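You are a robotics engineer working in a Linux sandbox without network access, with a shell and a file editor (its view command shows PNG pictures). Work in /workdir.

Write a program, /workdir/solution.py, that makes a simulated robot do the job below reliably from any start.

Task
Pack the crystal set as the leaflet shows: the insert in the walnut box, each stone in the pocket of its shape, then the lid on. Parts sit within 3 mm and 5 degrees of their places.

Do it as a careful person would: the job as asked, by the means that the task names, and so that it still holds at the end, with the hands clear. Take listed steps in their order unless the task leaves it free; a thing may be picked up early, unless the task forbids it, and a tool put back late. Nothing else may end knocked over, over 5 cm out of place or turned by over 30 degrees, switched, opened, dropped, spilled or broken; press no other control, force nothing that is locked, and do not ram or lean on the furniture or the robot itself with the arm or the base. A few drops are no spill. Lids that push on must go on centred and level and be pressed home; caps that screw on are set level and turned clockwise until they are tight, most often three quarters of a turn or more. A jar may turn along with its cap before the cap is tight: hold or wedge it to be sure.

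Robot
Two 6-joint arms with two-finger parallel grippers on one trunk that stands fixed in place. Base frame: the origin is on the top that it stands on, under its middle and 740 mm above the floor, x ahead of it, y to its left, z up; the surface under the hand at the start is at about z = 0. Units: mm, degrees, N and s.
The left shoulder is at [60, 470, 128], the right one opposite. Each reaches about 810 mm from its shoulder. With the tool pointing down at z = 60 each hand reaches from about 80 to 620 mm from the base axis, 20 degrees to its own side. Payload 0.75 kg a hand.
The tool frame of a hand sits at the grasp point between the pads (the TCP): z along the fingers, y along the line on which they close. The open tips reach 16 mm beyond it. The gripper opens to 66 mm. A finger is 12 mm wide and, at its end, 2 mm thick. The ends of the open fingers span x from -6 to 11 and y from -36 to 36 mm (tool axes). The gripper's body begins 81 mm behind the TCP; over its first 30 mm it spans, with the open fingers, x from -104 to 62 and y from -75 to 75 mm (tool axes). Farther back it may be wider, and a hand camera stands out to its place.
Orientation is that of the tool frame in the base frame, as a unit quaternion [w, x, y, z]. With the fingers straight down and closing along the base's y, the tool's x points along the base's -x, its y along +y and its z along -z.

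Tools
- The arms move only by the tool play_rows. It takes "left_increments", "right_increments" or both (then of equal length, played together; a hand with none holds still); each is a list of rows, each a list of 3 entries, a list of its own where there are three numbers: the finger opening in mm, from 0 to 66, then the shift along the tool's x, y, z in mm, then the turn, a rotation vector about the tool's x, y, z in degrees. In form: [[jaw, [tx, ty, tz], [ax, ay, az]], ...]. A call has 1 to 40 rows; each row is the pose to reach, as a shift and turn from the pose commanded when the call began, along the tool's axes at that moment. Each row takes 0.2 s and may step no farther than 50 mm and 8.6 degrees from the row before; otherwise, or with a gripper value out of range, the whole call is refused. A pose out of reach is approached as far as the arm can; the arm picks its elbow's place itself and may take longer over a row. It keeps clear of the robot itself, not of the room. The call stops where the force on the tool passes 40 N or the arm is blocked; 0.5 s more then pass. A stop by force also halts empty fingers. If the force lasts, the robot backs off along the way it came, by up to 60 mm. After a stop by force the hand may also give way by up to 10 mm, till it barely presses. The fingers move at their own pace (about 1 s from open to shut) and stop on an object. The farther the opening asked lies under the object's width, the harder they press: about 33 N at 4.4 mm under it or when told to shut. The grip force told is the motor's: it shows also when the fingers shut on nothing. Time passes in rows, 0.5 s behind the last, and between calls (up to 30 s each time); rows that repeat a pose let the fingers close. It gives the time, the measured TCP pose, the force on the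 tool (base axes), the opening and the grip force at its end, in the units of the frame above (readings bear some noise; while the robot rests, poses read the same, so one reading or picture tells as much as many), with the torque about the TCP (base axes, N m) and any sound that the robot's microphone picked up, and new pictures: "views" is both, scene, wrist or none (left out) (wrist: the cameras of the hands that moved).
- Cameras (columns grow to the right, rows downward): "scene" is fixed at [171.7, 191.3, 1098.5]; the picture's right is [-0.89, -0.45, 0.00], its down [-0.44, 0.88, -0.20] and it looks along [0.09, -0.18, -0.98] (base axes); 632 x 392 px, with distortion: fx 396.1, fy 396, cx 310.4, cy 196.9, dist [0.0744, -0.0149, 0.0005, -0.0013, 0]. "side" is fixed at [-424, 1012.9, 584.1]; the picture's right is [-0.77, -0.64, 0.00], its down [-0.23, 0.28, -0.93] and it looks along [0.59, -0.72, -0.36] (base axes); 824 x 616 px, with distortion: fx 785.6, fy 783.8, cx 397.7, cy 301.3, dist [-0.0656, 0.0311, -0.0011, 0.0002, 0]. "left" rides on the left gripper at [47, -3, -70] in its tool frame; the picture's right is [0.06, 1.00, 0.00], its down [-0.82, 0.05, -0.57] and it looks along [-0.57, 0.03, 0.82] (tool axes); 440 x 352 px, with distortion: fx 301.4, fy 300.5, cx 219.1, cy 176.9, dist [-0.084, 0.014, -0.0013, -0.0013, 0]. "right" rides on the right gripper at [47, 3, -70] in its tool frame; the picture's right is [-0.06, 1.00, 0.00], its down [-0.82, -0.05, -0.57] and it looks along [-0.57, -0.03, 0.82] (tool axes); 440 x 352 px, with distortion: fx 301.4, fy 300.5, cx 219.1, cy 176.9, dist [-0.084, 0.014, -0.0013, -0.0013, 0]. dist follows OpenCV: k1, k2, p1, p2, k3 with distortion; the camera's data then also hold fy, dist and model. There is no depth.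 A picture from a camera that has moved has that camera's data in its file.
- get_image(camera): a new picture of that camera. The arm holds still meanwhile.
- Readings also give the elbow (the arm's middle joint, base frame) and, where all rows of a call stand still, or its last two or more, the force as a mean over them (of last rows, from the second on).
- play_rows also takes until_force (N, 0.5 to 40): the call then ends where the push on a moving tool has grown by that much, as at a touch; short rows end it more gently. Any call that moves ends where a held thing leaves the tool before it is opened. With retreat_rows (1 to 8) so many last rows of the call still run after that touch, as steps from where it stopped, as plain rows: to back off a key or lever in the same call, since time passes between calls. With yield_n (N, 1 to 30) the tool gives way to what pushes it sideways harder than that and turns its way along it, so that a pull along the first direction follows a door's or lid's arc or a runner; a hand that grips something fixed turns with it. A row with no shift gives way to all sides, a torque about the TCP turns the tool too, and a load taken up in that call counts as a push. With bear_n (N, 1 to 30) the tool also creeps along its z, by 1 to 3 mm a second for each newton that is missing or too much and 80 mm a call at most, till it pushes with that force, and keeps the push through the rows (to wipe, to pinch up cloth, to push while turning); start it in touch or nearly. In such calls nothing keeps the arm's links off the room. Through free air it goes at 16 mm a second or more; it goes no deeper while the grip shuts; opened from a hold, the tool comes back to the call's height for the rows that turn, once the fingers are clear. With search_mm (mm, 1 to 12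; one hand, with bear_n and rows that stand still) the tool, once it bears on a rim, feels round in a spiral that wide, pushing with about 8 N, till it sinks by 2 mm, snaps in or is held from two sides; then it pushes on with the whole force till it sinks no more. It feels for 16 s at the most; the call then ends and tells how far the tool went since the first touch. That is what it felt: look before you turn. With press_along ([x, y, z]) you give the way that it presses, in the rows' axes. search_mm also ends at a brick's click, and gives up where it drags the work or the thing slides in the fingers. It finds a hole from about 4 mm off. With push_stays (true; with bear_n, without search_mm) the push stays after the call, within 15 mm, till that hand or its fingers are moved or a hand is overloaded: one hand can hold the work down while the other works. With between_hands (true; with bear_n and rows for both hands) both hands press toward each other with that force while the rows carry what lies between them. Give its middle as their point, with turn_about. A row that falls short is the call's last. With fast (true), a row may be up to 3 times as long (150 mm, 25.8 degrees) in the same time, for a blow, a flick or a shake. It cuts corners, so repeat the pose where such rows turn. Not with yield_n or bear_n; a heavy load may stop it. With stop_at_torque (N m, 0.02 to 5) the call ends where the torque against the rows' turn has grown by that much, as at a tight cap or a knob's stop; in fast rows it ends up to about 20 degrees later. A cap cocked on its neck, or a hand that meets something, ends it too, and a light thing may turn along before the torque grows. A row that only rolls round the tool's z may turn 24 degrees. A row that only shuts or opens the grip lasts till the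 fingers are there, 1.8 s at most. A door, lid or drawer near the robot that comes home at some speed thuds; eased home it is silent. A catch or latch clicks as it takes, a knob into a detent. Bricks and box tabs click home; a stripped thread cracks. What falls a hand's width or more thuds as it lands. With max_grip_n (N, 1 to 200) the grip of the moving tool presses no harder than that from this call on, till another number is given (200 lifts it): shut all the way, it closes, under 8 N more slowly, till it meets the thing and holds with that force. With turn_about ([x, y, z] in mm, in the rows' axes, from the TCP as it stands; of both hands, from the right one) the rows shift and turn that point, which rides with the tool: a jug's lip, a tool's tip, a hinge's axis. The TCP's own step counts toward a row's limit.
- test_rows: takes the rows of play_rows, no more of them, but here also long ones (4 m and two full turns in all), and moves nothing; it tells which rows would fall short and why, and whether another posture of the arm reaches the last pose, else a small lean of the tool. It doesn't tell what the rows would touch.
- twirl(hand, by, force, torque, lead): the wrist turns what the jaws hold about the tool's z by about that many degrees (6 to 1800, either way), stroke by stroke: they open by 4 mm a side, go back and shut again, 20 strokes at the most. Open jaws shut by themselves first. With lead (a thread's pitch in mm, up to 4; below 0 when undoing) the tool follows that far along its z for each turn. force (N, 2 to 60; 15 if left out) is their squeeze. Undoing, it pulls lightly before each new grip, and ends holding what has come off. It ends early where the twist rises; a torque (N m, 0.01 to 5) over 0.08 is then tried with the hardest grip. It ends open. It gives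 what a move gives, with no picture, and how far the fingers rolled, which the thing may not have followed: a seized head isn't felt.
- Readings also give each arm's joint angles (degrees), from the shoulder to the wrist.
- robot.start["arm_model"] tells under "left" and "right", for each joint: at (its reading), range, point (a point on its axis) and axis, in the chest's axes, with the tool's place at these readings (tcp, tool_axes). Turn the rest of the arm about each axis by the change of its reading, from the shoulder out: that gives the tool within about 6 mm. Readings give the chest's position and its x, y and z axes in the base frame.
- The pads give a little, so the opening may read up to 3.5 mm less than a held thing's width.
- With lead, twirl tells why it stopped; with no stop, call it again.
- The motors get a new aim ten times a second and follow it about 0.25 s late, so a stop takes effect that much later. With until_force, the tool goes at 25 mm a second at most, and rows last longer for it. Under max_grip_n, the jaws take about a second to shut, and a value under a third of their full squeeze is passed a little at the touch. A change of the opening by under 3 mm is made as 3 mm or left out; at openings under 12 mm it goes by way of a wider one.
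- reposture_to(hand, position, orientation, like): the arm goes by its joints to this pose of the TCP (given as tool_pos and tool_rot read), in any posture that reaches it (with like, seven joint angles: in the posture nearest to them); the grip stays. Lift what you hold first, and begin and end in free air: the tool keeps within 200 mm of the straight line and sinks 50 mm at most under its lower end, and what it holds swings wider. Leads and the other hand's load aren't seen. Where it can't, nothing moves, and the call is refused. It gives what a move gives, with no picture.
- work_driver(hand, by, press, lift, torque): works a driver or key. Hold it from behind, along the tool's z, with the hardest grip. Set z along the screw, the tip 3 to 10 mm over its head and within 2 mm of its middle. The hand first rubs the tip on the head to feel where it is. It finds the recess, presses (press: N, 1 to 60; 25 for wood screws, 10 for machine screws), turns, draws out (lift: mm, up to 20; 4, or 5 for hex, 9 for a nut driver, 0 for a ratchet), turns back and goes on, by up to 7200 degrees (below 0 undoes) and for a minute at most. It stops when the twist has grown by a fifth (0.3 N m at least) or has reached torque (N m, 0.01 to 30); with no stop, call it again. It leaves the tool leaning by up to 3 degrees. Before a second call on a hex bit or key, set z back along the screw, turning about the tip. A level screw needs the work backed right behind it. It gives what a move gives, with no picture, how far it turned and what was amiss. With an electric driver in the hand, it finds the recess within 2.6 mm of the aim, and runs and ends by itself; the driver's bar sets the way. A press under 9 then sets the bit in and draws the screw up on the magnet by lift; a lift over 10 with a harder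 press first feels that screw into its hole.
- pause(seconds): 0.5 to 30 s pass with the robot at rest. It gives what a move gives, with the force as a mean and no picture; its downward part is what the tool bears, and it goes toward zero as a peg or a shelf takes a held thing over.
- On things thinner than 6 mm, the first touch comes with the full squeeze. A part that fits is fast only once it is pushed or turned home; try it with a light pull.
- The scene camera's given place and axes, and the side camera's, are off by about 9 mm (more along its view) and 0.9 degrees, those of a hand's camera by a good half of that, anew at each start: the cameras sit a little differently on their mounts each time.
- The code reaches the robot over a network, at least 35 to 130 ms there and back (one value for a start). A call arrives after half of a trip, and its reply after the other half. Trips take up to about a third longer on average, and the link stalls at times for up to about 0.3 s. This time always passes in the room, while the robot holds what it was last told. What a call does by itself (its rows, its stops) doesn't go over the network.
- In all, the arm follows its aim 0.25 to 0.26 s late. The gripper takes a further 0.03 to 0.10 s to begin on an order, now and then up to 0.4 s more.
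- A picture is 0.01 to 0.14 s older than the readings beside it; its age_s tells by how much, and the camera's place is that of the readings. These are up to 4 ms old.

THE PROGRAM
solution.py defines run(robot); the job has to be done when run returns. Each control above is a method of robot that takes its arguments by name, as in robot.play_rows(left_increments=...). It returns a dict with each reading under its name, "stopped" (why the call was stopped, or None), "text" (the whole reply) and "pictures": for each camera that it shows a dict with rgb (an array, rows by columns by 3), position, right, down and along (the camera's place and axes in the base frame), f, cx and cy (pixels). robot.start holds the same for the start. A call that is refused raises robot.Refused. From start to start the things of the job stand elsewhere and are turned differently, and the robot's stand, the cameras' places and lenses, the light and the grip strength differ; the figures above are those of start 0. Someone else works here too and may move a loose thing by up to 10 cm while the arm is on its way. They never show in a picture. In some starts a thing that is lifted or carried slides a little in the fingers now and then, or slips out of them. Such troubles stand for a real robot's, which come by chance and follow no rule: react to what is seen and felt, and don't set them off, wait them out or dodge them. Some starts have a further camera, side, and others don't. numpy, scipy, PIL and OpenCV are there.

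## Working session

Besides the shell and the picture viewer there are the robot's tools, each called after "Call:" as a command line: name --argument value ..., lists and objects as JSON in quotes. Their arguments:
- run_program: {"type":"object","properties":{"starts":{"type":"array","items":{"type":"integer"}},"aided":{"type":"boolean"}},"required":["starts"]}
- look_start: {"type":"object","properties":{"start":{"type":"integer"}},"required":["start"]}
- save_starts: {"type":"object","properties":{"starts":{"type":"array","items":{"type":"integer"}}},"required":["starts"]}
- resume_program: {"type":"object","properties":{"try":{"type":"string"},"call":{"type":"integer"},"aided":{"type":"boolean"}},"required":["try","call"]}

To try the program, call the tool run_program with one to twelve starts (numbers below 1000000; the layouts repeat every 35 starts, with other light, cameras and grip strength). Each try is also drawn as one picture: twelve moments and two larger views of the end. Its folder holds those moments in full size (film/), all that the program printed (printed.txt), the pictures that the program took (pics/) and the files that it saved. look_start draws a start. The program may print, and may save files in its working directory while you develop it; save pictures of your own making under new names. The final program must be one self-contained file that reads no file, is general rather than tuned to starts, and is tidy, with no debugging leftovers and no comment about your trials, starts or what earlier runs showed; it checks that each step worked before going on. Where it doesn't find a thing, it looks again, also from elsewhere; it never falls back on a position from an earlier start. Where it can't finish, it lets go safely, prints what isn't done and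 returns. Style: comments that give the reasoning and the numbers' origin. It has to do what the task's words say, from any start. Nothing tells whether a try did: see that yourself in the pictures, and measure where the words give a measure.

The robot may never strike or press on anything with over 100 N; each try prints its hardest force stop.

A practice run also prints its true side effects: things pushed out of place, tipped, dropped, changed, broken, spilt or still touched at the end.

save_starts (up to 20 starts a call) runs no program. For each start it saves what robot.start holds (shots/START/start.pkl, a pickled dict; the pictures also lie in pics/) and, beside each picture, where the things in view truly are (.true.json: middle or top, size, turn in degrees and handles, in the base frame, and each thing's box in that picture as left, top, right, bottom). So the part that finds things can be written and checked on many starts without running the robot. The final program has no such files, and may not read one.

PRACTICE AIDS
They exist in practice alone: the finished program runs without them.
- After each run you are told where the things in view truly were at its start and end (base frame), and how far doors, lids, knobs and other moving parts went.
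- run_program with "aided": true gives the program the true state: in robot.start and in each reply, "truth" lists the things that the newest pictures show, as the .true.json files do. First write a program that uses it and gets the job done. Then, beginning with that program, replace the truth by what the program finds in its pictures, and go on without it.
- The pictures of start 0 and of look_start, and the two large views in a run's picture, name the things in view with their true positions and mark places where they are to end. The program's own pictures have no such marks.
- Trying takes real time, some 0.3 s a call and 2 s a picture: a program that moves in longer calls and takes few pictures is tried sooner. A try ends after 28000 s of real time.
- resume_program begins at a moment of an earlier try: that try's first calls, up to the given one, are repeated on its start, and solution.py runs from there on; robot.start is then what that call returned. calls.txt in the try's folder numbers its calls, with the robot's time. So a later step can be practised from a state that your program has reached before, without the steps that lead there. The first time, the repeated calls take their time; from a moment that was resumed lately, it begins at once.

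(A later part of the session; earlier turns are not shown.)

```bash
cd /workdir && cat src/p3_vision.py src/p4_belief.py
```

```text
# ---------------------------------------------------------------------------- pictures


class View:
    """A hand camera's picture, with the joints and the opening at which it was taken."""

    def __init__(self, picture, arm):
        self.arm, self.joints, self.opening = arm, arm.joints, arm.opening
        self.raw = cv2.GaussianBlur(picture["rgb"].astype(np.float32), (0, 0), 0.6)
        self.size = np.array(self.raw.shape[1::-1])
        self.focal = np.array([picture["f"], picture.get("fy", picture["f"])])
        self.centre = np.array([picture["cx"], picture["cy"]])
        self.lens = picture.get("dist", np.zeros(5))
        self.camera = None
        self.free = np.ones(self.raw.shape[:2], np.uint8)

    @property
    def rgb(self):
        return self.raw * self.arm.balance.astype(np.float32)

    def pixels(self, points):
        """Projects points in the camera's frame, with OpenCV's lens model."""
        x, y = np.moveaxis(np.clip(points[..., :2] / np.maximum(points[..., 2:], 1), -1.6, 1.6), -1, 0)
        k1, k2, p1, p2, k3 = self.lens
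        r2 = x * x + y * y
        radial = 1 + r2 * (k1 + r2 * (k2 + r2 * k3))
        return self.centre + self.focal * np.stack([x * radial + 2 * p1 * x * y + p2 * (r2 + 2 * x * x),
                                                    y * radial + p1 * (r2 + 2 * y * y) + 2 * p2 * x * y], -1)

    def cover(self, free, points, margin=3):
        """Clears in a mask the convex silhouette of points given in the camera's frame."""
        # The body is cut off just before the camera and round the picture, where the lens model ends.
        front, back = points[points[:, 2] > 5][:, None], points[points[:, 2] <= 5]
        cuts = front + (back - front) * (front[..., 2:] - 5) / (front[..., 2:] - back[:, 2:])
        points = np.vstack([front[:, 0], cuts.reshape(-1, 3)])
        if len(points) > 2:
            hull = cv2.convexHull((points[:, :2] / points[:, 2:]).astype(np.float32))
            area, hull = cv2.intersectConvexConvex(hull, rectangle(1.9, 1.6).astype(np.float32))
            if area > 0:
                border = np.linspace(hull[:, 0], np.roll(hull[:, 0], -1, 0), 6, axis=1).reshape(-1, 2)
                border = [self.pixels(at_height(100 * border, 100)).round().astype(np.int32)]
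                cv2.fillPoly(free, border, 0)
                cv2.polylines(free, border, True, 0, 2 * margin + 1)

    def hide_fingers(self, mount):
        """Each finger is a wedge on a wide root that fills the picture's lower corner."""
        wedge = np.vstack([FINGER[:4], np.linspace(FINGER[3], (-27.8, 7.2, -55), 6)])
        root = np.array([(15, 13, -12), (15, 45, -12), (15, 80, -12), (-22, 80, -50), (-22, 8, -50)])
        for sign in (1, -1):
            for piece in (wedge, root):
                self.cover(self.free, apply(inv(mount), (piece + [0, self.opening / 2, 0]) * [1, sign, 1]))

    def sample(self, image, pixels, method=cv2.INTER_LINEAR):
        pixels = pixels.astype(np.float32)
        return cv2.remap(image, pixels[..., 0], pixels[..., 1], method, borderMode=cv2.BORDER_CONSTANT)

    def is_free(self, free, pixels):
        inside = np.all((pixels > 2) & (pixels < self.size - 3), -1)
        spot = np.clip(pixels.round().astype(int), 0, self.size - 1)
        return inside & (free[spot[..., 1], spot[..., 0]] > 0)

    def coverage(self, place, part):
        """How well the picture shows a part at this place: the share in view, over its distance."""
        points = apply(inv(self.camera) @ place, part.edges["at"])
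        return (self.is_free(self.free, self.pixels(points)) & (points[:, 2] > 20)).mean() ** 3 / norm(points.mean(0))


class EdgeSearch:
    """Looks across each visible sample of a model for the picture's edge of the right contrast."""

    def __init__(self, view, image, free, edges, placed, reach):
        sight = inv(placed)[:3, 3] - edges["at"]
        facing = (sight * edges["normal"]).sum(1) / norm(sight, axis=1)
        contrast = np.where(facing[:, None] > 0, edges["facing"], edges["averted"])
        # A face seen at a grazing angle is too thin to tell its two edges apart.
        opposed = (edges["facing"] * edges["averted"]).sum(1) < -0.01
        grazing = (facing > -0.15 * opposed) & (facing < 0.08) & (edges["facing"] != edges["averted"]).any(1)
        points = apply(placed, edges["at"])
        seen = contrast.any(1) & ~grazing & (points[:, 2] > 20) & view.is_free(free, view.pixels(points))
        edges, contrast, points = edges[seen], contrast[seen], points[seen]
        self.edges, self.count = edges, len(edges)
        self.slopes, self.offsets, self.weights = np.zeros((0, 6)), np.zeros(0), np.zeros(0)
        if not self.count:
            return
        self.pixels = view.pixels(points)
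        flow = np.stack([view.pixels(points + 0.01 * axis) - self.pixels for axis in placed[:3, :3].T], -1) / 0.01
        tangent = np.einsum("nij,nj->ni", flow, edges["along"])
        tangent /= norm(tangent, axis=1)[:, None] + 1e-9
        across = tangent[:, ::-1] * [-1, 1]
        across *= np.sign(np.einsum("ni,nij,nj->n", across, flow, edges["normal"]))[:, None]
        pull = np.einsum("ni,nij->nj", across, flow)
        self.across, self.slopes = across, np.c_[pull, np.radians(np.cross(edges["at"], pull))]

        steps = np.arange(-reach - 1, reach + 1.1, 0.5)
        line = self.pixels[:, None] + steps[:, None] * across[:, None]
        profile = sum(view.sample(image, line + side * tangent[:, None], cv2.INTER_CUBIC) for side in (-0.7, 0, 0.7)) / 3
        rise = np.einsum("nsc,nc->ns", profile[:, 2:] - profile[:, :-2], contrast)
        before, middle, after = rise[:, :-2], rise[:, 1:-1], rise[:, 2:]
        peaks = (middle >= before) & (middle > after) & view.is_free(free, line[:, 2:-2])
        best = (np.where(peaks, middle, 0) * np.exp(-0.5 * (steps[2:-2] / reach) ** 2)).argmax(1)
        pick = np.arange(self.count), best
        bulge = np.minimum(before[pick] - 2 * middle[pick] + after[pick], -1e-6)
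        self.offsets = steps[2:-2][best] + np.clip(0.25 * (before[pick] - after[pick]) / bulge, -0.5, 0.5)
        # The cameras' grain gives rises of about 2 levels a pixel; from 10 on an edge is sharp.
        self.weights = np.where(peaks[pick], np.clip((middle[pick] - 2) / 8, 0, 1), 0)

    def matched(self, step):
        """Which samples have an edge within a pixel of where this step puts them."""
        return (self.weights > 0) & (abs(self.offsets - self.slopes @ step) < 1)


class Plan:
    """Pictures merged into a map of one horizontal plane, in the axes of a given frame."""

    def __init__(self, views, frame, half_size, cell):
        self.frame, self.cell = frame, cell
        self.xs, self.ys = (np.arange(-half, half + cell / 2, cell) for half in half_size)
        grid = np.stack([*np.meshgrid(self.xs, self.ys), np.zeros((len(self.ys), len(self.xs)))], -1)
        total, weight = 0, 0
        for view in views:
            points = apply(inv(view.camera) @ frame, grid)
            pixels = view.pixels(points)
            # The nearest picture counts most, as it is the sharpest.
            share = (view.is_free(view.free, pixels) & (points[..., 2] > 20)) * (300 / norm(points, axis=-1)) ** 6
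            total, weight = total + view.sample(view.rgb, pixels) * share[..., None], weight + share
        self.seen = weight > 0
        self.rgb = (total / np.maximum(weight, 1e-12)[..., None]).astype(np.float32)

    def matches(self, likeness, regions, yaws, count=1, apart=60):
        """Best places of a pattern, as (score, pose), the best first.

        likeness runs from 0 to 1. A region is (outline, hole or None, weight); the score sums
        weight times its mean likeness, taken from -1 to 1, with 0 where nothing was seen.
        """
        evidence = ((2 * likeness - 1) * self.seen).astype(np.float32)
        radius = int(max(norm(outline, axis=1).max() for outline, _, _ in regions) / self.cell) + 2
        best, best_yaw = np.full(evidence.shape, -np.inf, np.float32), np.zeros(evidence.shape)
        for yaw in yaws:
            kernel = 0
            for outline, hole, weight in regions:
                mask = np.zeros((2 * radius + 1,) * 2, np.uint8)
                for polygon, value in ((outline, 255), (hole, 0)):
                    if polygon is not None:
                        corners = (polygon @ turn((0, 0, yaw))[:2, :2].T / self.cell + radius) * 16
                        cv2.fillPoly(mask, [corners.round().astype(np.int32)], value, cv2.LINE_AA, 4)
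                kernel = kernel + mask * np.float32(weight / mask.sum())
            score = cv2.filter2D(evidence, -1, kernel, borderType=cv2.BORDER_CONSTANT)
            best_yaw[score > best] = yaw
            best = np.maximum(best, score)
        found = []
        for _ in range(count):
            row, column = np.unravel_index(best.argmax(), best.shape)
            found.append((best[row, column], self.frame @ level(self.xs[column], self.ys[row], 0, best_yaw[row, column])))
            cv2.circle(best, (int(column), int(row)), int(apart / self.cell), -9, -1)
        return found


def ramp(value, low, high):
    return np.clip((value - low) / (high - low), 0, 1)


def walnut_likeness(rgb):
    """Walnut is dark and redder than green; the table is light, tray and robot are grey."""
    red, green, _ = np.moveaxis(rgb + 1, -1, 0)
    return ramp(green / TABLE_COLOUR[1], 0.8, 0.66) * ramp(red / green, 1.06, 1.16)


def grey_likeness(rgb):
    """The insert has no tint, unlike the table, and is far lighter than tray and robot."""
    red, green, blue = np.moveaxis(rgb + 1, -1, 0)
    return ramp(blue / red, 0.76, 0.86) * ramp(blue / red, 1.3, 1.15) * ramp(green / TABLE_COLOUR[1], 0.36, 0.5)


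def hue_likeness(rgb, stone):
    """Red, orange and yellow lie only 25 degrees apart; the other hues have more room."""
    chroma = rgb - rgb.mean(-1, keepdims=True)
    error = np.degrees(np.arccos(np.clip(chroma @ stone.hue / (norm(chroma, axis=-1) + 1e-6), -1, 1)))
    leeway = 20 if stone.hue[0] > 0.4 else 30
    return ramp(error, leeway, 0.6 * leeway)


def stone_likeness(plan, stone):
    """The stone's hue, and clearly more of it than in the 70 mm of ground round about."""
    strength = plan.rgb @ stone.hue
    ground = cv2.medianBlur(np.clip(np.where(plan.seen, strength, 40), 0, 255).astype(np.uint8), int(35 / plan.cell) * 2 + 1)
    return hue_likeness(plan.rgb, stone) * ramp(strength - ground, 12, 28)


# ---------------------------------------------------------------------------- the estimate


class Belief:
    """One extended Kalman filter over the arms' errors and the parts' poses."""

    def __init__(self):
        self.mean, self.cov = np.zeros(0), np.zeros((0, 0))

    def add(self, spread):
        """Appends unknowns that are zero give or take the spread; returns their indices."""
        index = len(self.mean) + np.arange(len(spread))
        self.mean, self.cov = np.pad(self.mean, (0, len(spread))), np.pad(self.cov, (0, len(spread)))
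        self.reset(index, spread)
        return index

    def reset(self, index, spread):
        self.mean[index], self.cov[index, :], self.cov[:, index] = 0, 0, 0
        self.loosen(index, spread)

    def loosen(self, index, spread):
        self.cov[index, index] += np.square(spread)

    def fade(self, index, spread, keep):
        """Lets an error of the given spread keep only a share of its value, and renews the rest."""
        self.mean[index] *= keep
        self.cov[index, :] *= keep
        self.cov[:, index] *= keep
        self.loosen(index, np.array(spread) * np.sqrt(1 - keep ** 2))

    def match(self, view, image, free, edges, predict, index, reaches, guess=None):
        """Fits a model to a picture without changing the belief yet.

        predict gives the model's pose in the camera's frame for a state, and index lists the
        unknowns that it depends on. The search starts at the guessed pose, if there is one,
        and narrows over reaches, in pixels.
        """
        # What blur and the model's own errors leave unknown however many samples agree.
        floor = np.diag(np.square([0.08, 0.08, 0.15, 0.05, 0.05, 0.03]))
        state = self.mean.copy()
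        slack = np.zeros(6) if guess is None else untwist(inv(predict(state)) @ guess)
        for reach in reaches:
            placed = predict(state)
            back, slopes = inv(placed), np.zeros((6, len(state)))
            for unknown in index:
                nudged = state.copy()
                nudged[unknown] += 0.01
                slopes[:, unknown] = untwist(back @ predict(nudged)) / 0.01
            search = EdgeSearch(view, image, free, edges, placed @ twist(slack), reach)
            link = self.cov @ slopes.T
            spread = slopes @ link + floor
            expected, step = slopes @ (self.mean - state) - slack, np.zeros(6)
            for tolerance in np.maximum(reach * 0.6 ** np.arange(6), 0.5):
                misses = (search.offsets - search.slopes @ step) / tolerance
                # A sample is good to 0.6 px; those that miss by more than the tolerance drop out.
                weights = search.weights / (1 + misses ** 2) ** 2 / 0.6 ** 2
                knowledge = search.slopes.T @ (weights[:, None] * search.slopes)
                gain = inv(np.eye(6) + knowledge @ spread)
                pull = gain @ (search.slopes.T @ (weights * search.offsets) - knowledge @ expected)
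                step = expected + spread @ pull
            state, slack = self.mean + link @ pull, floor @ pull
        shrink = link @ gain @ knowledge @ link.T
        return Match(search, search.matched(step), predict(state) @ twist(slack), state, self.cov - (shrink + shrink.T) / 2, pull, spread)

    def accept(self, match):
        self.mean, self.cov = match.mean, match.cov


class Match:
    """A fit, and the measures by which it is judged."""

    def __init__(self, search, matched, placed, mean, cov, pull, spread):
        self.search, self.matched, self.placed, self.mean, self.cov = search, matched, placed, mean, cov
        self.count = int(matched.sum())
        self.share = self.count / max(search.count, 1)
        self.surprise = np.sqrt(pull @ spread @ pull)       # how many sigmas it moves the belief
        # The share of agreement in the worst direction: a long part that has slid along its
        # length still matches on most of its outline, but not at its ends.
        agreed, visible = (rows.T @ rows + inv(spread) for rows in (search.slopes[matched], search.slopes))
        self.support = np.linalg.eigvals(solve(visible, agreed)).real.min()

    def merit(self):
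        return self.count * (1 + self.support)
```

```bash
cd /workdir && cat src/p5_arm.py src/p6_scene.py
```

```text
# ---------------------------------------------------------------------------- one arm

OPEN = 66.0
TRAVEL, CARRY, SLOW = 36.0, 22.0, 8.0       # top speeds in mm a row; the robot allows 50


def hand_pose(x, y, z, yaw, pitch=0.0):
    """Fingers down and the camera looking toward yaw; a pitch makes it look more steeply down."""
    return level(x, y, z, yaw) @ FINGERS_DOWN @ spin(y=pitch)


def aimed_at(point, distance, yaw, pitch=0.0):
    """Hand pose that has the point in the clear middle of the picture, between the fingertips."""
    return hand_pose(*point, yaw, pitch) @ shift(-47 + 0.42 * distance, 0, 70 - 0.91 * distance)


class Arm:
    """Moves one arm by its true (estimated) tool pose, allowing for its soft, sticky joints."""

    # What constant joint offsets leave unexplained; it changes as the arm moves on.
    WOBBLE = (0.5, 0.5, 0.4, 0.12, 0.12, 0.12)
    # Spreads as the description gives them: degrees in the joints, millimetres in the mount.
    OFFSETS, MOUNT_ERROR = (1, 1, 1.2, 2.5, 2.5, 3), (4, 4, 7, 0.35, 0.35, 0.35)

    def __init__(self, robot, side, belief):
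        self.robot, self.side, self.belief = robot, side, belief
        self.sign = 1 if side == "left" else -1
        self.offsets, self.mount_error, self.wobble = map(belief.add, (self.OFFSETS, self.MOUNT_ERROR, self.WOBBLE))
        self.unknowns = np.r_[self.offsets, self.mount_error, self.wobble]
        self.balance, self.nominal_mount = np.ones(3), camera_mount(side)
        # Reading less command after a joint has turned down (row 0) or up (row 1); learned in use.
        self.lag = np.array([[0.1, 1.3, 0.5, 0.15, 0.2, 0.2], [-0.1, -0.6, -0.3, -0.15, -0.2, -0.2]])
        self.jaw, self.stopped = OPEN, None
        self.read(robot.start)
        self.command = self.joints.copy()

    def read(self, reply):
        """The joints read to 0.1 degrees; the tool's pose, good to 0.1 mm, refines them."""
        self.reply, self.opening, self.force = reply, reply[self.side + "_grip_width"], np.array(reply[self.side + "_force"])
        joints = np.delete(reply[self.side + "_joint angles"], 2) * np.array([-self.sign, 1, 1, -self.sign, 1, -self.sign])
        w, *axis = reply[self.side + "_tool_rot"]
        told = pose(reply[self.side + "_tool_pos"], turn(np.degrees(2 * np.arctan2(norm(axis), w)) * np.array(axis) / norm(axis)))
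        tool, trust = forward(self.side, joints), 1 / np.array([0.1, 0.1, 0.1, 0.04, 0.04, 0.04])
        slopes = np.array([untwist(inv(tool) @ forward(self.side, joints + 0.01 * unit)) / 0.01 for unit in np.eye(6)]).T
        self.joints = joints + np.linalg.lstsq(np.vstack([slopes * trust[:, None], np.eye(6) / 0.035]),
                                               np.r_[untwist(inv(tool) @ told) * trust, np.zeros(6)], rcond=None)[0]

    def pose(self, state=None, joints=None):
        state = self.belief.mean if state is None else state
        return forward(self.side, (self.joints if joints is None else joints) + state[self.offsets]) @ twist(state[self.wobble])

    def mount(self, state=None):
        return self.nominal_mount @ twist((self.belief.mean if state is None else state)[self.mount_error])

    def camera(self, state=None, joints=None):
        return self.pose(state, joints) @ self.mount(state)

    def joints_for(self, tool):
        """The joint readings at which the tool truly has this pose."""
        state = self.belief.mean
        return inverse(self.side, tool @ inv(twist(state[self.wobble]))) - state[self.offsets]

    def can_reach(self, tool):
        return reachable(self.side, forward(self.side, self.joints_for(tool))) and reachable(self.side, tool)

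    def outward(self, point):
        """Heading from the shoulder to a point: there the hand's roll is in its middle."""
        x, y = np.subtract(point[:2], SHOULDER[self.side][:2])
        return np.degrees(np.arctan2(y, x))

    def between(self, first, last, pace):
        """Joints along the tool's straight way between two postures, starting and ending softly."""
        start, end = forward(self.side, first), forward(self.side, last)
        # The hand cannot roll past half a turn, so the joints say which way round it goes.
        swing = (last[0] - last[5]) - (first[0] - first[5])
        rest = turn_vector((turn((0, 0, swing)) @ start[:3, :3]).T @ end[:3, :3])
        way = end[:3, 3] - start[:3, 3]
        angle = norm(turn_vector(turn((0, 0, swing / 20)) @ start[:3, :3] @ turn(rest / 20) @ start[:3, :3].T)) * 20
        count = int(np.ceil(1.35 * max(norm(way) / pace, angle / min(8.0, 0.3 * pace), 0.01)))
        time = np.arange(1, count + 1) / count
        return [inverse(self.side, pose(start[:3, 3] + share * way, turn((0, 0, share * swing)) @ start[:3, :3] @ turn(share * rest)))
                for share in 0.4 * time + 0.6 * (1 - np.cos(np.pi * time)) / 2]

    def play(self, commands, look=False, **options):
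        """Commands these joints, one set a row; returns the picture at the end if asked to look."""
        before, poses = self.pose(), [forward(self.side, self.command)]
        for joints in commands + commands[-1:] * look:      # a still row lets the picture catch up
            last, step = poses[-1], untwist(inv(poses[-1]) @ forward(self.side, joints))
            rows = int(max(norm(step[:3]) / 49, norm(step[3:]) / 8.5)) + 1
            poses += [last @ twist(step * (row + 1) / rows) for row in range(rows)]
        while len(poses) > 1:
            # Rows are turns from the call's first pose: 20 of them stay under half a turn.
            steps, poses = [untwist(inv(poses[0]) @ one) for one in poses[1:21]], poses[min(20, len(poses) - 1):]
            rows = [[float(self.jaw), step[:3].tolist(), step[3:].tolist()] for step in steps]
            self.read(self.robot.play_rows(**{self.side + "_increments": rows},
                                           views="wrist" if look and len(poses) == 1 else "none", **options))
            self.stopped = self.reply["stopped"] or "out of reach" in self.reply["text"]
            # After a stop the robot goes on from where the arm is.
            self.command = self.joints.copy() if self.stopped else inverse(self.side, poses[0])
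            if self.stopped:
                break
        gone = untwist(inv(before) @ self.pose())
        self.belief.fade(self.wobble, self.WOBBLE, 0.98 * np.exp(-norm(gone[:3]) / 200 - norm(gone[3:]) / 90))
        if look:
            pictures = self.reply["pictures"] or self.robot.get_image(camera=self.side)["pictures"]
            view = View(pictures[self.side], self)
            view.camera = self.camera()
            view.hide_fingers(self.mount())
            return view
        return None

    def stay(self, jaw=None, rows=1, look=False, **options):
        self.jaw = self.jaw if jaw is None else jaw
        return self.play([self.command] * rows, look, **options)

    def go(self, *targets, pace=TRAVEL, jaw=None, look=False, **options):
        """Moves through true tool poses along straight lines."""
        self.jaw = self.jaw if jaw is None else jaw
        path, commands, lag = [self.joints], [], self.joints - self.command
        for target in targets:
            path += self.between(path[-1], self.joints_for(target), pace)
        for step, joints in zip(np.diff(path, axis=0), path[1:]):
            # Each joint trails by its friction, which builds up within about 0.1 degrees of turn.
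            full = np.where(step > 0, self.lag[1], self.lag[0])
            lag = full + (lag - full) * np.exp(-abs(step) / 0.1)
            commands.append(joints - lag)
        view = self.play(commands, look, **options)
        if not self.stopped and self.force[2] < 5:
            for joint in np.flatnonzero((abs(path[-1] - path[max(0, len(path) - 4)]) > 0.7) & (abs(lag - full) < 0.05)):
                self.lag[int(step[joint] > 0), joint] += 0.4 * np.clip(self.joints[joint] - path[-1][joint], -0.7, 0.7)
        return view

    def nudge(self, step, point):
        """Adds a shift, and a turn about a point of the tool, to the command; both in base axes.

        Repeated with what is still amiss, this winds up the joints until they overcome friction.
        """
        command = forward(self.side, self.command)
        pivot = pose(point - self.pose()[:3, 3] + command[:3, 3])
        self.play([inverse(self.side, pivot @ twist(step) @ inv(pivot) @ command)])

    def see_fingers(self, view):
        """The fingers' outline in the picture shows how the camera sits on the hand."""
        # The mount is least sure along the view, so the search starts from three depths.
        match = max((self.belief.match(view, view.raw, np.ones_like(view.free), finger_edges(view.opening),
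                                       lambda state: inv(self.mount(state)), self.mount_error, (reach, 14, 8, 4, 2, 2),
                                       shift(z=depth) @ inv(self.mount()))
                     for reach, depth in ((14, 0), (30, 0), (22, -9), (22, 9))), key=lambda match: match.count)
        if match.share < 0.75 or match.count < 50 or match.surprise > 6:
            return False
        self.belief.accept(match)
        view.camera, view.free[:] = self.camera(joints=view.joints), 1
        view.hide_fingers(self.mount())
        return True

    def balance_colours(self, view):
        """Takes the picture's commonest tint, that of the table, for the known one."""
        pixels = view.raw[view.free > 0][::7] + 1
        tint = np.log(pixels[:, 0] / pixels[:, 2])
        table = pixels[(abs(tint - np.median(tint)) < 0.1) & (pixels[:, 1] > np.percentile(pixels[:, 1], 30))]
        self.balance = TABLE_COLOUR / np.median(table if len(table) else pixels, 0)


# ---------------------------------------------------------------------------- finding things


class Trouble(Exception):
    """A step has failed and cannot be put right."""


def standing(across, around, height=0.15):
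    """Spread of the pose of something that stands on a level surface."""
    return across, across, height, 0.05, 0.05, around


class Scene:
    """The two arms and the parts, and the ways to find a part and to measure its pose."""

    def __init__(self, robot):
        self.belief = Belief()
        self.left, self.right = (Arm(robot, side, self.belief) for side in ("left", "right"))
        self.cradle, self.box, self.insert, self.lid = (make().join(self.belief) for make in (make_cradle, make_box, make_insert, make_lid))
        self.stones = [make_stone(name).join(self.belief).belongs(self.insert, pocket_place(number), POCKET_DEPTH, STONES[name][4])
                       for number, name in enumerate(STONES)]
        self.insert.belongs(self.box, shift(z=BOX_FLOOR), BOX_SIZE[2] - BOX_FLOOR)
        # The insert stands proud of the box, and the lid goes over it down to the box's rim.
        self.lid.belongs(self.insert, shift(z=self.insert.depth), INSERT_SIZE[2] - self.insert.depth)
        self.parts = [self.insert, *self.stones, self.lid]

    def fit(self, view, part, reaches=(4, 2, 2), behind=(), guess=None, image=None, edges=None):
        """Matches a part to the picture, leaving out what the fingers and the given parts hide."""
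        arm, free = view.arm, view.free.copy()
        for other in behind:
            view.cover(free, apply(inv(view.camera), other.body()))

        def predict(state):
            if part.holder is arm:
                return inv(arm.mount(state)) @ part.local(state)
            return inv(arm.camera(state, view.joints)) @ part.pose(state)

        unknowns = np.r_[part.index, arm.mount_error] if part.holder is arm else np.r_[part.unknowns, arm.unknowns]
        image = view.rgb if image is None else image
        return self.belief.match(view, image, free, part.edges if edges is None else edges, predict, unknowns, reaches, guess)

    def fit_box(self, view, guess=None):
        """Matches the empty box and its cradle as one."""
        # The dark outline has no look-alikes near it, so it can be sought from far off first.
        outline = np.concatenate([rim(self.box.outline, BOX_SIZE[2], HIDDEN, LIGHTER, 4),
                                  rim(rectangle(*CRADLE_INSIDE), CRADLE_SIZE[2], LIGHTER, HIDDEN, 4)])
        light = cv2.GaussianBlur(np.dstack([100 * (1 - walnut_likeness(view.rgb))] * 3).astype(np.float32), (0, 0), 1)
        guesses = [self.fit(view, self.cradle, (reach, 12, 6), guess=guess, image=light, edges=outline).placed for reach in (8, 20, 40)]
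        edges = np.concatenate([self.box.edges, self.cradle.edges])
        return max((self.fit(view, self.cradle, guess=start, edges=edges) for start in guesses + [guess]), key=Match.merit)

    def trust(self, view, match, share=0.6, count=25):
        """Takes a match into the belief if enough edges agree and it is no wild jump."""
        good = match.share >= share and match.support >= share / 2 and match.count >= count and match.surprise < 6
        if good:
            self.belief.accept(match)
            view.camera = view.arm.camera(joints=view.joints)
        return good

    def candidates(self, views, part, frame, half_size, yaws=range(0, 180, 3), count=1):
        """Where a long part may lie, from its colour inside its outline and none round it."""
        plan = Plan(views, frame @ shift(z=part.height), half_size, 3.0)
        regions = [(widened(part.outline, 14), widened(part.outline, 4), -0.4)]
        if part is self.insert:
            likeness, regions = grey_likeness(plan.rgb), regions + [(part.outline, None, 0.6)]
        else:
            label = rectangle(*LABEL_SIZE)
            likeness = walnut_likeness(plan.rgb)
            regions += [(part.outline, label, 0.45), (label, None, -0.15 if part is self.lid else 0.15)]
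        return [(score, place @ shift(z=-part.height)) for score, place in plan.matches(likeness, regions, yaws, count)]

    def calibrate(self, arm):
        """Learns the arm's errors from its fingers and from the box, seen from all sides."""
        y = arm.sign
        finger_views = []
        for vantage in ((250, 225 * y, 250, -90 * y), (170, 100 * y, 250, -20 * y), (330, 200 * y, 240, -120 * y), (200, 330 * y, 240, -50 * y)):
            views = arm.go(hand_pose(*vantage, 10), jaw=30, look=True), arm.stay(OPEN, rows=4, look=True)
            finger_views += [view for view in views if arm.see_fingers(view)]
            arm.balance_colours(views[1])
            if len(finger_views) >= 2 and self.first_sight_of_box(views[1]):
                break
        else:
            raise Trouble(f"the {arm.side} hand's camera does not find the box")
        box_views, spot = [views[1]], apply(self.cradle.pose(), (-100 * y, 0, BOX_SIZE[2]))
        for swing, pitch, distance in ((-150, 15, 200), (-90, 5, 270), (-40, 5, 200), (0, -10, 160), (70, 0, 260), (140, 15, 200)):
            vantage = aimed_at(spot, distance, arm.outward(spot) + swing * y, pitch)
            # Between the camera's pole and the leaflet.
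            if arm.can_reach(vantage) and 140 < vantage[0, 3] < 400:
                box_views.append(arm.go(vantage, look=True))
                self.trust(box_views[-1], self.fit_box(box_views[-1]), count=60)
        return finger_views, box_views

    def recalibrate(self, pictures):
        """Goes over all pictures again: the first fits were linearised degrees from the truth."""
        self.belief.cov[:] = 0
        self.cradle.put(self.cradle.pose(), standing(20, 5))
        for arm, (finger_views, box_views) in pictures.items():
            self.belief.loosen(arm.unknowns, arm.OFFSETS + arm.MOUNT_ERROR + arm.WOBBLE)
            for view in finger_views:
                arm.see_fingers(view)
            seen = 0
            for view in box_views:
                self.belief.reset(arm.wobble, arm.WOBBLE)
                seen += self.trust(view, self.fit_box(view), count=60)
            self.belief.reset(arm.wobble, arm.WOBBLE)
            if seen < 3:
                raise Trouble(f"the {arm.side} arm could not be calibrated on the box")
        self.box.put(pose(), standing(0.2, 0.05, 0), self.cradle)

    def first_sight_of_box(self, view):
        known = self.cradle.base is not None
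        for _, guess in self.candidates([view], self.box, shift(300, 50), (330, 400), count=3):
            # The leaflet shows the box with its -x end, which takes the cube, at the robot's left.
            guess = guess @ spin(z=180 * (guess[1, 0] > 0))
            if not known:
                self.cradle.put(guess, standing(40, 10))
            if self.trust(view, self.fit_box(view, inv(view.camera) @ guess), share=0.7, count=100):
                return True
        self.cradle.base = self.cradle.base if known else None
        return False

    def dots_agree(self, view, placed):
        """The label's row of dots runs from red to purple; the wrong way round, text lies there."""
        spots = at_height([(LABEL_DOTS[0] * share, LABEL_DOTS[1]) for share in np.linspace(-1, 1, 7)], LID_SIZE[2])
        pixels = view.pixels(apply(placed, spots))
        red, _, blue = view.sample(view.rgb, pixels[None])[0].T + 1
        warmth = np.log(red / blue)
        return view.is_free(view.free, pixels).all() and warmth[:3].mean() - warmth[4:].mean() > 0.4

    def locate(self, views, part):
        """Looks for a loose part in these pictures; if it is not there, it keeps its last place."""
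        last = None if part.base is None else part.pose()
        for view in views:
            view.camera = view.arm.camera(joints=view.joints)
        aims = np.array([view.camera[:2, 3] + view.camera[:2, 2] * view.camera[2, 3] for view in views])
        area = shift(*(aims.min(0) + aims.max(0)) / 2), np.ptp(aims, axis=0) / 2 + 260
        if (self.locate_stone if part in self.stones else self.locate_long)(views, part, *area):
            return True
        part.put(last, standing(2, 2))
        return False

    def locate_long(self, views, part, frame, half_size):
        """Finds the insert or the lid in these pictures, and which way round it lies."""
        for score, guess in self.candidates(views, part, frame, half_size, count=3):
            if score < 0.3:
                break
            for view in sorted(views, key=lambda view: -view.coverage(guess, part))[:2]:
                fits = []
                for base in (guess, guess @ spin(z=180)):
                    part.put(base, standing(10, 3))
                    match = max((self.fit(view, part, (reach, 4, 2, 2)) for reach in (5, 12)), key=Match.merit)
                    if part is self.insert or self.dots_agree(view, match.placed):
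                        fits.append((match.merit(), base, match))
                fits.sort(key=lambda entry: -entry[0])
                if fits and (len(fits) == 1 or fits[0][0] > 1.15 * fits[1][0]):
                    _, part.base, match = fits[0]
                    if self.trust(view, match, share=0.65, count=100):
                        return True
        return False

    def locate_stone(self, views, stone, frame, half_size):
        """Finds a stone by its colour, and its turn by its outline; the edges confirm the shape."""
        plan = Plan(views, frame @ shift(z=stone.top), half_size, 2.0)
        blob = [(regular(16, 10), None, 0.7), (regular(16, 36), regular(16, 28), -0.3)]
        for score, spot in plan.matches(stone_likeness(plan, stone), blob, [0], count=6, apart=30):
            if score < 0.45:
                break
            for view in sorted(views, key=lambda view: -view.coverage(spot @ shift(z=-stone.top), stone))[:2]:
                if self.stone_at(view, stone, spot[:2, 3]):
                    return True
        return False

    def stone_at(self, view, stone, spot):
        near = Plan([view], shift(*spot), (40, 40), 2.0)
        on_tray = near.seen.any() and np.mean(near.rgb[near.seen].mean(1) < 0.5 * TABLE_COLOUR.mean()) > 0.5
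        floor = TRAY_FLOOR * on_tray
        plan = Plan([view], shift(*spot, floor + stone.top), (36, 36), 0.5)
        likeness, light = stone_likeness(plan, stone) * plan.seen, plan.rgb.mean(2)
        if (likeness > 0.5).sum() < 100:
            return False
        # The sides get about half the light of the top.
        top = likeness * ramp(light / np.percentile(light[likeness > 0.5], 75), 0.55, 0.8)
        regions = [(stone.outline, widened(stone.outline, -3), 0.5), (widened(stone.outline, 3), stone.outline, -0.5)]
        guess = plan.matches(top, regions, range(0, stone.period, 4))[0][1]
        stone.put(guess @ shift(z=-stone.top), standing(2, 4, 0.4 if on_tray else 0.2))
        return self.trust(view, self.fit(view, stone), share=0.7, count=40)
```

```bash
cd /workdir && cat src/p7_search.py src/p8_handling.py
```

```text
# ---------------------------------------------------------------------------- looking about

# Vantages (x, y, z, yaw, pitch) that cover the left arm's half of the table; the right arm has
# their mirror images. They keep the hand 100 mm clear of the leaflet and of the camera's pole.
VANTAGES = ((250, 60, 240, 0, 10), (170, 160, 200, 0, 12), (230, 290, 200, 0, 12), (300, 400, 200, -50, 12), (260, 540, 240, 10, 10))
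MORE_VANTAGES = ((330, 200, 200, -20, 10), (380, 330, 200, 0, 0), (330, 480, 200, 60, 10), (290, 150, 220, -140, 10),
                 (230, 300, 220, -150, 10), (180, 20, 200, -60, 10))
SAFE_HEIGHT = 100.0         # of an empty hand's TCP: its tips then pass 30 mm over the closed box


class Mishap(Exception):
    """A step has gone wrong in a way that a fresh attempt can put right."""


def extra(error, slack, limit):
    """A correction for an error: none within the slack, else a little more than it, up to the limit."""
    size = norm(error)
    return -error * min(size + slack, limit) / size if size > slack else 0 * error


def amiss(actual, wanted):
    """Shift and turn, in base axes, by which a pose is off."""
    return np.r_[actual[:3, 3] - wanted[:3, 3], turn_vector(actual[:3, :3] @ wanted[:3, :3].T)]


class Searcher(Scene):
    """Moves the empty hands about, to find the parts and to check that they are in place."""

    def __init__(self, robot):
        super().__init__(robot)
        self.busy, self.views = [self.left, self.right], []

    def park(self, arm):
        if arm in self.busy:
            self.busy.remove(arm)
            self.fly(arm, hand_pose(240, 400 * arm.sign, 220, -20 * arm.sign))

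    def use(self, arm):
        """Only one arm is over the table's middle at a time."""
        self.park(self.right if arm is self.left else self.left)
        self.busy = [arm]

    def fly(self, arm, target, **options):
        """Takes an empty hand up, over and down; it turns while it is away from the leaflet."""
        here = arm.pose()
        if here[2, 3] < SAFE_HEIGHT - 8:
            arm.go(shift(z=SAFE_HEIGHT - here[2, 3]) @ here, pace=CARRY)
        ends = [pose((min(end[0, 3], 330), end[1, 3], max(end[2, 3], SAFE_HEIGHT)), end[:3, :3]) for end in (arm.pose(), target)]
        far = norm(amiss(*ends)[:3]) > 60 or norm(amiss(*ends)[3:]) > 20
        route = [end for end, beyond in zip(ends, (here, target)) if far and (beyond[0, 3] > 350 or beyond[2, 3] < SAFE_HEIGHT - 8)]
        return arm.go(*filter(arm.can_reach, route), target, **options)

    def look(self, arm, vantage):
        self.use(arm)
        return self.fly(arm, vantage, jaw=OPEN, look=True)

    def vantages(self, arm, table):
        poses = (hand_pose(x, y * arm.sign, z, yaw * arm.sign, pitch) for x, y, z, yaw, pitch in table)
        return [(arm, vantage) for vantage in poses if arm.can_reach(vantage)]

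    def vantages_of(self, point, distances, arms=None):
        """Views of a point from several sides, by the nearer arm first."""
        found = []
        for arm in arms or sorted((self.left, self.right), key=lambda arm: norm(point - SHOULDER[arm.side])):
            for distance, swing in zip(distances, (0, -70, 70, -140)):
                poses = (aimed_at(point, distance, arm.outward(point) + share * swing * arm.sign, pitch)
                         for share in (1, 0.5, 0) for pitch in (5, -10, -25))
                found += [(arm, vantage) for vantage in poses
                          if arm.can_reach(vantage) and 120 < vantage[0, 3] < 330 + vantage[2, 3] / 2][:1]
        return found

    def prepare(self):
        """Calibrates both arms on the empty box, and looks over the table."""
        pictures = {}
        for arm in (self.right, self.left):
            self.use(arm)
            pictures[arm] = self.calibrate(arm)
            self.views += [self.look(*vantage) for vantage in self.vantages(arm, VANTAGES)]
        self.recalibrate(pictures)
        for part in self.parts:
            self.locate(self.views, part)

    def search(self, part):
        """Looks round the part's last place first, then all over the table, the nearest first."""
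        last = part.pose()[:3, 3] if part.base is not None else self.cradle.pose()[:3, 3]
        everywhere = self.vantages(self.left, VANTAGES + MORE_VANTAGES) + self.vantages(self.right, VANTAGES + MORE_VANTAGES)
        views = []
        for vantage in (self.vantages_of(last, (290, 230, 230, 290) if part in self.stones else (360, 300, 300, 360))
                        + sorted(everywhere, key=lambda entry: (entry[0].sign * last[1] < 0, norm(entry[1][:3, 3] - last)))):
            views.append(self.look(*vantage))
            if self.locate(views[-1:], part) or (len(views) > 1 and self.locate(views[-3:], part)):
                return
        raise Trouble(f"the {part.name} is nowhere to be seen")

    def hiding(self, view, part):
        """The other parts that can stand between the camera and this one."""
        def in_front(other):
            if other.holder is view.arm or other.holder is part:
                return True
            heights = other.body()[:, 2].max(), part.body()[:, 2].max()
            nearer = norm(other.pose()[:3, 3] - view.camera[:3, 3]) < norm(part.pose()[:3, 3] - view.camera[:3, 3])
            return heights[0] > heights[1] + 3 or (nearer and heights[0] > heights[1] - 3)

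        return [other for other in self.parts + [self.box]
                if other is not part and other.base is not None and part.holder is not view.arm and in_front(other)]

    def see(self, view, part, reaches=(4, 2, 2), guess=None):
        """Matches what can be seen of a part: one that sits in its place shows only its top."""
        sunk = part.holder is self.insert and part is not self.lid
        edges = part.edges[part.edges["at"][:, 2] > 1] if sunk else None
        return self.fit(view, part, reaches, self.hiding(view, part), guess, edges=edges)

    def track(self, view, part, spread):
        """Updates the pose of a part that may have moved by about this much; tells if it was seen."""
        self.belief.loosen(part.index, spread)
        return self.trust(view, self.see(view, part)) or self.trust(view, self.see(view, part, (10, 5, 2, 2)), share=0.7)

    def track_box(self, view, unsure=None):
        """Box and insert are loose and get pushed a little; the cradle ties the arm to the table."""
        self.trust(view, self.see(view, self.cradle))
        self.belief.loosen(self.box.index, standing(0.4, 0.1, 0))
        for part in (self.box, self.insert):
            if part is not unsure and part.holder in (self.cradle, self.box) and self.lid.holder is not self.insert:
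                self.track(view, part, standing(0.1, 0.03, 0))

    def place_of(self, part):
        """Of the places that a part's symmetry allows, the one nearest to how it is turned."""
        angle = heading(inv(part.host.pose() @ part.place) @ part.pose())
        return part.place @ spin(z=round(angle / part.period) * part.period)

    def measure(self, part, views):
        """How far a part that was let go at its place is off it; None if it is not seen there."""
        place, size = self.place_of(part), np.ptp(part.outline, axis=0)
        spread = (1.5, 1.5, 2.5, *np.degrees(2.5 / size[::-1]), np.degrees(2 / size.max()))
        guesses, seen = [inv(part.host.pose()) @ part.pose(), place], 0
        part.put(guesses[0], spread, part.host)
        for view in views:
            self.track_box(view, part)
            if seen:
                seen += self.track(view, part, np.zeros(6))
            else:
                fits = [(self.see(view, part, (8, 4, 2, 2), inv(view.camera) @ part.host.pose() @ guess)) for guess in guesses]
                seen += self.trust(view, max(fits, key=Match.merit), share=0.7)
            if seen == 2:
                return inv(place) @ part.local()
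        return None


# ---------------------------------------------------------------------------- handling things

TURNING_PLACE = (280, 250)  # a long part can swing round here, clear of leaflet, pole and arm's foot
TOUCH, PUSH = 2.5, 6.0      # N; coming down freely, the force reading varies by about 1 N
FIRM = 32.0                 # N; push fits take up to 25 N, and the robot stops at 40 N
STIFFNESS = 2.5             # N for each mm that the command lies below what the hand touches
# Where to feel for an opening that leaves 1 mm of play: no point within 3.3 mm is 1 mm from these.
FEELING_SPOTS = np.vstack([[0, 0], regular(6, 1.3), regular(10, 2.6)])


def grip_pose(x, y, z, yaw, pitch=0.0):
    """Hand pose that puts the middle between the fingertips on a point."""
    return hand_pose(x, y, z, yaw, pitch) @ shift(-FINGER_MIDDLE, 0, -FINGER_TIP)


class Handler(Searcher):
    """Picks parts up, carries them and sets them into their places."""

    def grips(self, part, offsets=(0, -20, 20)):
        """Hand poses in the part's frame, each with a cost; a lean only serves to reach farther."""
        if part in self.stones:
            lines, y = STONES[part.name][5:]
            # The tips end above the pocket's rim, and still have 8 mm of the side to hold.
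            spots = [(0, y, min(10, part.top - 8), line + 90) for line in lines]
        else:
            spots = [(x, 0, 9 if part is self.insert else 15, 0) for x in offsets]
        return [(abs(pitch) + abs(x) / 2, grip_pose(x, y, z, yaw + flip, pitch))
                for x, y, z, yaw in spots for flip in (0, 180) for pitch in (0, -10, 10, -20, 20)]

    def room(self, part, hand, opening):
        """Gap between the fingers and whatever else stands high enough to be in their way."""
        gaps = [20.0]
        for finger in finger_ends(opening):
            finger = apply(hand, finger)
            for other in self.parts + [self.box]:
                if other is not part and other.base is not None and other.body()[:, 2].max() > finger[:, 2].min() + 5:
                    gaps.append(gap(finger, other.body()))
        return min(gaps)

    def opening_for(self, part, grip, hand):
        """As wide as the neighbours allow, so that the fingers pass the part without brushing it."""
        openings = [min(part.width(grip) + margin, OPEN) for margin in (20, 15, 11, 8, 6)]
        return next((opening for opening in openings if self.room(part, hand, opening) > 2), openings[-1])

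    def cost(self, arm, part, grip, place):
        """How awkward it is to hold a part at a place; infinite if the arm cannot do it."""
        hand = place @ grip
        if not (arm.can_reach(hand) and arm.can_reach(shift(z=50) @ hand)):
            return np.inf
        crowding = max(0.0, 2 - self.room(part, hand, min(part.width(grip) + 11, OPEN)))
        return 4 * crowding + abs(arm.joints_for(hand)[5]) / 30

    def plans(self, part, start, goals, grips):
        """All ways (cost, arm, grip, goal) to take a part from the start to a goal, the best first."""
        plans = []
        for arm in (self.left, self.right):
            for cost, grip in grips:
                cost += self.cost(arm, part, grip, start)
                if cost < np.inf:
                    plans += [(cost + self.cost(arm, part, grip, goal), arm, grip, goal) for goal in goals]
        return sorted((plan for plan in plans if plan[0] < np.inf), key=lambda plan: plan[0])

    def level_pose(self, part):
        """The pose that a part takes on when the fingers set it upright."""
        middle = shift(z=part.top / 2)
        return upright(part.pose() @ middle) @ inv(middle)

    def take(self, arm, part, grip):
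        """Grips a part. Someone may move it meanwhile, so it is checked to the last moment."""
        self.use(arm)
        opening = self.opening_for(part, grip, self.level_pose(part) @ grip)
        for height in (50, 25, 2):
            hand = shift(z=height) @ self.level_pose(part) @ grip
            if height == 50:
                view = self.fly(arm, hand, jaw=opening, look=True)
            else:
                view = arm.go(hand, pace=SLOW, look=True)
            if not self.track(view, part, standing(0.5, 0.5, 0.1)):
                raise Mishap(f"the {part.name} is not where it was")
            if arm.stopped or arm.force[2] > 15:
                raise Mishap(f"the hand does not get to the {part.name}")
        hand = self.level_pose(part) @ grip
        for _ in range(6):
            error = amiss(arm.pose(), hand)
            if norm(error[:2]) < 1.2 and abs(error[2]) < 1.2:
                break
            arm.nudge(np.r_[extra(error[:2], 0.5, 3), extra(error[2:3], 0.8, 3), 0, 0, 0], arm.pose()[:3, 3])
        # Stone takes any squeeze; wood and plastic get what holds their weight with a wide margin.
        arm.stay(0, rows=2, max_grip_n=30 if part in self.stones else 20)
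        # The pads give by up to 3.5 mm.
        if not -4.5 < arm.opening - part.width(grip) < 2:
            arm.stay(opening, rows=2)
            raise Mishap(f"the fingers did not get the {part.name}")
        if part.pose()[2, 3] < TRAY_FLOOR + 2 and tilt(part.pose()) < 2 and gap(part.body(), self.cradle.body()) > 0:
            part.home = upright(part.pose())
        held = inv(arm.pose()) @ part.pose()
        held[1, 3] = inv(grip)[1, 3]                        # the fingers have centred it
        part.put(held, (1.5, 1, 1, 1, 1, 3), arm)

    def holds(self, arm, part):
        """The slimmest stone is 19 mm wide."""
        return part.holder is arm and arm.opening > 12 and "left the tool" not in str(arm.stopped)

    def carry(self, arm, part, *places, pace=CARRY, look=False):
        """Moves the held part through these poses; with a look, finds out how it lies in the hand."""
        view = arm.go(*(place @ inv(part.local()) for place in places), pace=pace, look=look)
        if not self.holds(arm, part):
            raise Mishap(f"the {part.name} has slipped out of the fingers")
        if arm.stopped:
            raise Mishap(f"the way of the {part.name} is blocked")
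        if look:
            self.measure_held(view, part)
        return view

    def measure_held(self, view, part):
        """Mostly the part has not stirred; but it may have slid or swung between the pads."""
        swing = 0.3 if part in self.stones else 0.1
        if self.track(view, part, (0.2, 0.1, 0.2, swing, swing, swing)):
            return
        self.belief.loosen(part.index, (3, 3, 3, 5, 5, 5))
        pads = inv(view.arm.mount()) @ shift(FINGER_MIDDLE, 0, 10)
        guesses = [pads @ shift(x, 0, z) @ spin(y=angle) @ inv(pads) @ inv(view.arm.mount()) @ part.local()
                   for x in (0, -4, 4) for z in (0, 4) for angle in (0, -8, 8)]
        if not self.trust(view, max((self.see(view, part, (8, 4, 2, 2), guess) for guess in guesses), key=Match.merit)):
            raise Mishap(f"the {part.name} cannot be made out in the hand")

    def bring(self, arm, part, goal):
        """Lifts the held part and carries it over the goal, as low as is safe in case it falls."""
        # The joints' play makes the hand dip by up to 10 mm on the way.
        height = 13 + max(other.body()[:, 2].max() for other in self.parts + [self.box] if other is not part and other.base is not None)
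        start, end = (level(*place[:2, 3], height, heading(place)) for place in (part.pose(), goal))
        self.carry(arm, part, pose(start[:3, 3], part.pose()[:3, :3]), pace=SLOW, look=True)
        if part in self.stones:
            route = [level(330, start[1, 3], height, heading(start))] * bool(start[0, 3] > 350)
        else:
            route = [level(*TURNING_PLACE, height, heading(place)) for place in (start, end)] * bool(abs(amiss(start, end)[5]) > 10)
        return self.carry(arm, part, *route, end, look=True)

    def lower(self, arm, part, goal, depth):
        """Lets the held part down till it is home, and feels for the opening if it lands on the rim.

        Even with the command at rest the hand wanders by about 1 mm, as much as the play. In touch
        it stands still, and a light push makes the part sink as soon as it slides over the opening.
        """
        tips = min(apply(inv(part.local()), finger)[:, 2].min() for finger in finger_ends(0))
        bottom = max(0.0, depth - tips)                     # or the fingertips meet the rim first
        idle, spot, tries, waits = arm.force[2], 0, 0, 0
        for _ in range(100):
            error = amiss(part.pose(), goal)
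            height, push = error[2], arm.force[2] - idle
            if not self.holds(arm, part):
                raise Mishap(f"the {part.name} has slipped out of the fingers")
            # A tight fit resists more the deeper it is in, by up to about 2 N a millimetre.
            wanted = min(PUSH + 4 * max(0.0, depth - height), FIRM)
            inside = height < depth - 3.5
            if height < bottom - 2.5 or (height < bottom + 1 and push > PUSH) or (inside and (arm.stopped or push > FIRM - 4)):
                return
            if arm.stopped:
                break
            error[:2] -= FEELING_SPOTS[spot]
            step = np.r_[extra(error[:2], 0.35, 1.5), -np.clip((wanted - push) / STIFFNESS, -1.5, 2.5), 0, 0,
                         0.7 * extra(error[5:], np.degrees(0.3 / part.outline.max()), 0.5)]
            if push > wanted - TOUCH and not inside:
                tries += 1
                if norm(error[:2]) < 0.5 or tries > 5:
                    spot, tries = spot + 1, 0
                    if spot == len(FEELING_SPOTS):
                        break
            elif height > depth + 0.5 and push < TOUCH:
                step[3:5] = 0.5 * extra(error[3:5], 0.4, 1)
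                if height > depth + 2:
                    idle += push / 2
                if norm(error[:2]) > 0.7 and waits < 5:
                    step[2], waits = -np.clip(height - depth - 2, 0, 2.5), waits + (height < depth + 3)
            elif height < depth - 1.5:
                step[:2] = step[5] = 0
            arm.nudge(step, part.pose()[:3, 3])
        raise Mishap(f"the {part.name} does not go down into its place")

    def press(self, arm, part, x):
        """Presses a part home with the fingertips, set on its top at this x."""
        self.use(arm)
        place, top = part.host.pose() @ self.place_of(part), part.pose()
        spots = [grip_pose(x, 0, part.height, yaw, pitch) for pitch in (0, -10, 10) for yaw in (0, 180)]
        spot = min(spots, key=lambda spot: self.cost(arm, part, spot, place) + 10 * tilt(FINGERS_DOWN @ spot))
        hand = level(*(top @ spot)[:3, 3], heading(top)) @ pose(rotation=spot[:3, :3])
        self.fly(arm, shift(z=25) @ hand, jaw=0 if part in self.stones else 28)
        arm.go(shift(z=5) @ hand, pace=SLOW)
        idle = arm.force[2]
        for _ in range(25):
            push = arm.force[2] - idle
            if arm.stopped or push > FIRM - 2 or amiss(arm.pose(), place @ spot)[2] < -4:
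                break
            error = amiss(arm.pose(), hand)
            arm.nudge(np.r_[extra(error[:2], 0.7, 1.5) * (push < TOUCH), -min(3.0, (FIRM - push) / STIFFNESS / 1.5), 0, 0, 0], arm.pose()[:3, 3])
        part.put(place, np.full(6, 2.0))
        return arm.go(shift(z=45) @ hand, pace=SLOW, look=True)

    def release(self, arm, part):
        """Opens the fingers and draws them straight up; returns the view from there."""
        opening = self.opening_for(part, inv(part.local()), arm.pose())
        part.put(part.pose(), np.full(6, 2.0))
        arm.stay(opening, rows=2)
        return arm.go(shift(z=45) @ arm.pose(), pace=SLOW, look=True)

    def set_down(self, arm, part, goal):
        """Stands the held part on a bare surface."""
        self.bring(arm, part, goal)
        self.carry(arm, part, shift(z=6) @ goal, pace=SLOW)
        idle = arm.force[2]
        for _ in range(8):
            if arm.force[2] - idle < TOUCH and part.pose()[2, 3] > goal[2, 3] - 1.5:
                arm.nudge(np.array([0, 0, -2.0, 0, 0, 0]), part.pose()[:3, 3])
        view = self.release(arm, part)
        part.put(level(*part.pose()[:2, 3], goal[2, 3], heading(part.pose())), standing(1.5, 2))
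        self.track(view, part, np.zeros(6))

    def seat(self, arm, part, goal):
        """Sets the held part into its place, and tells whether it is then seen to be there."""
        place = inv(part.host.pose()) @ goal
        self.track_box(self.bring(arm, part, goal))
        for clearance in (16, 7):
            self.track_box(self.carry(arm, part, shift(z=part.depth + clearance) @ part.host.pose() @ place, pace=SLOW, look=True))
        self.lower(arm, part, part.host.pose() @ place, part.depth)
        view = self.release(arm, part)
        for presses in range(5):
            off = self.measure(part, self.views_of(part, arm, view))
            if off is None:
                break
            lifts = apply(off, at_height(part.outline, 0))[:, 2]
            if lifts.max() > part.depth - 1.5 or norm(off[:2, 3]) > 2.5:
                break
            if lifts.max() < 1.2 or (presses and lifts.max() < 2.2):
                part.put(self.place_of(part) @ level(*off[:2, 3], 0, heading(off)), standing(0.3, np.degrees(0.6 / part.outline.max())), part.host)
                part.packed = True
                return
            # The webs between the pockets lie 20, 60 and 100 mm from the middle.
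            x = 0 if part in self.stones else np.sign(off[2, 0]) * (100 if abs(off[2, 0]) * part.outline.max() > 1 else 20)
            view = self.press(arm, part, x)
        part.put(part.pose(), np.full(6, 2.0))
        raise Mishap(f"the {part.name} is not seen to sit in its place")

    def views_of(self, part, arm, *at_hand):
        """Pictures of a part's place, taken only as they are asked for."""
        yield from at_hand
        place = part.host.pose() @ part.place
        if part in self.stones:
            vantages = self.vantages_of(apply(place, (0, 0, part.top)), (150, 160, 160, 200), [arm])
        else:
            ends = [self.vantages_of(apply(place, (x, 0, part.top)), (230, 230, 230), [arm]) for x in (70, -70)]
            vantages = [vantage for pair in zip(ends[0], ends[1][::-1]) for vantage in pair]
        for vantage in vantages:
            yield self.look(*vantage)
```

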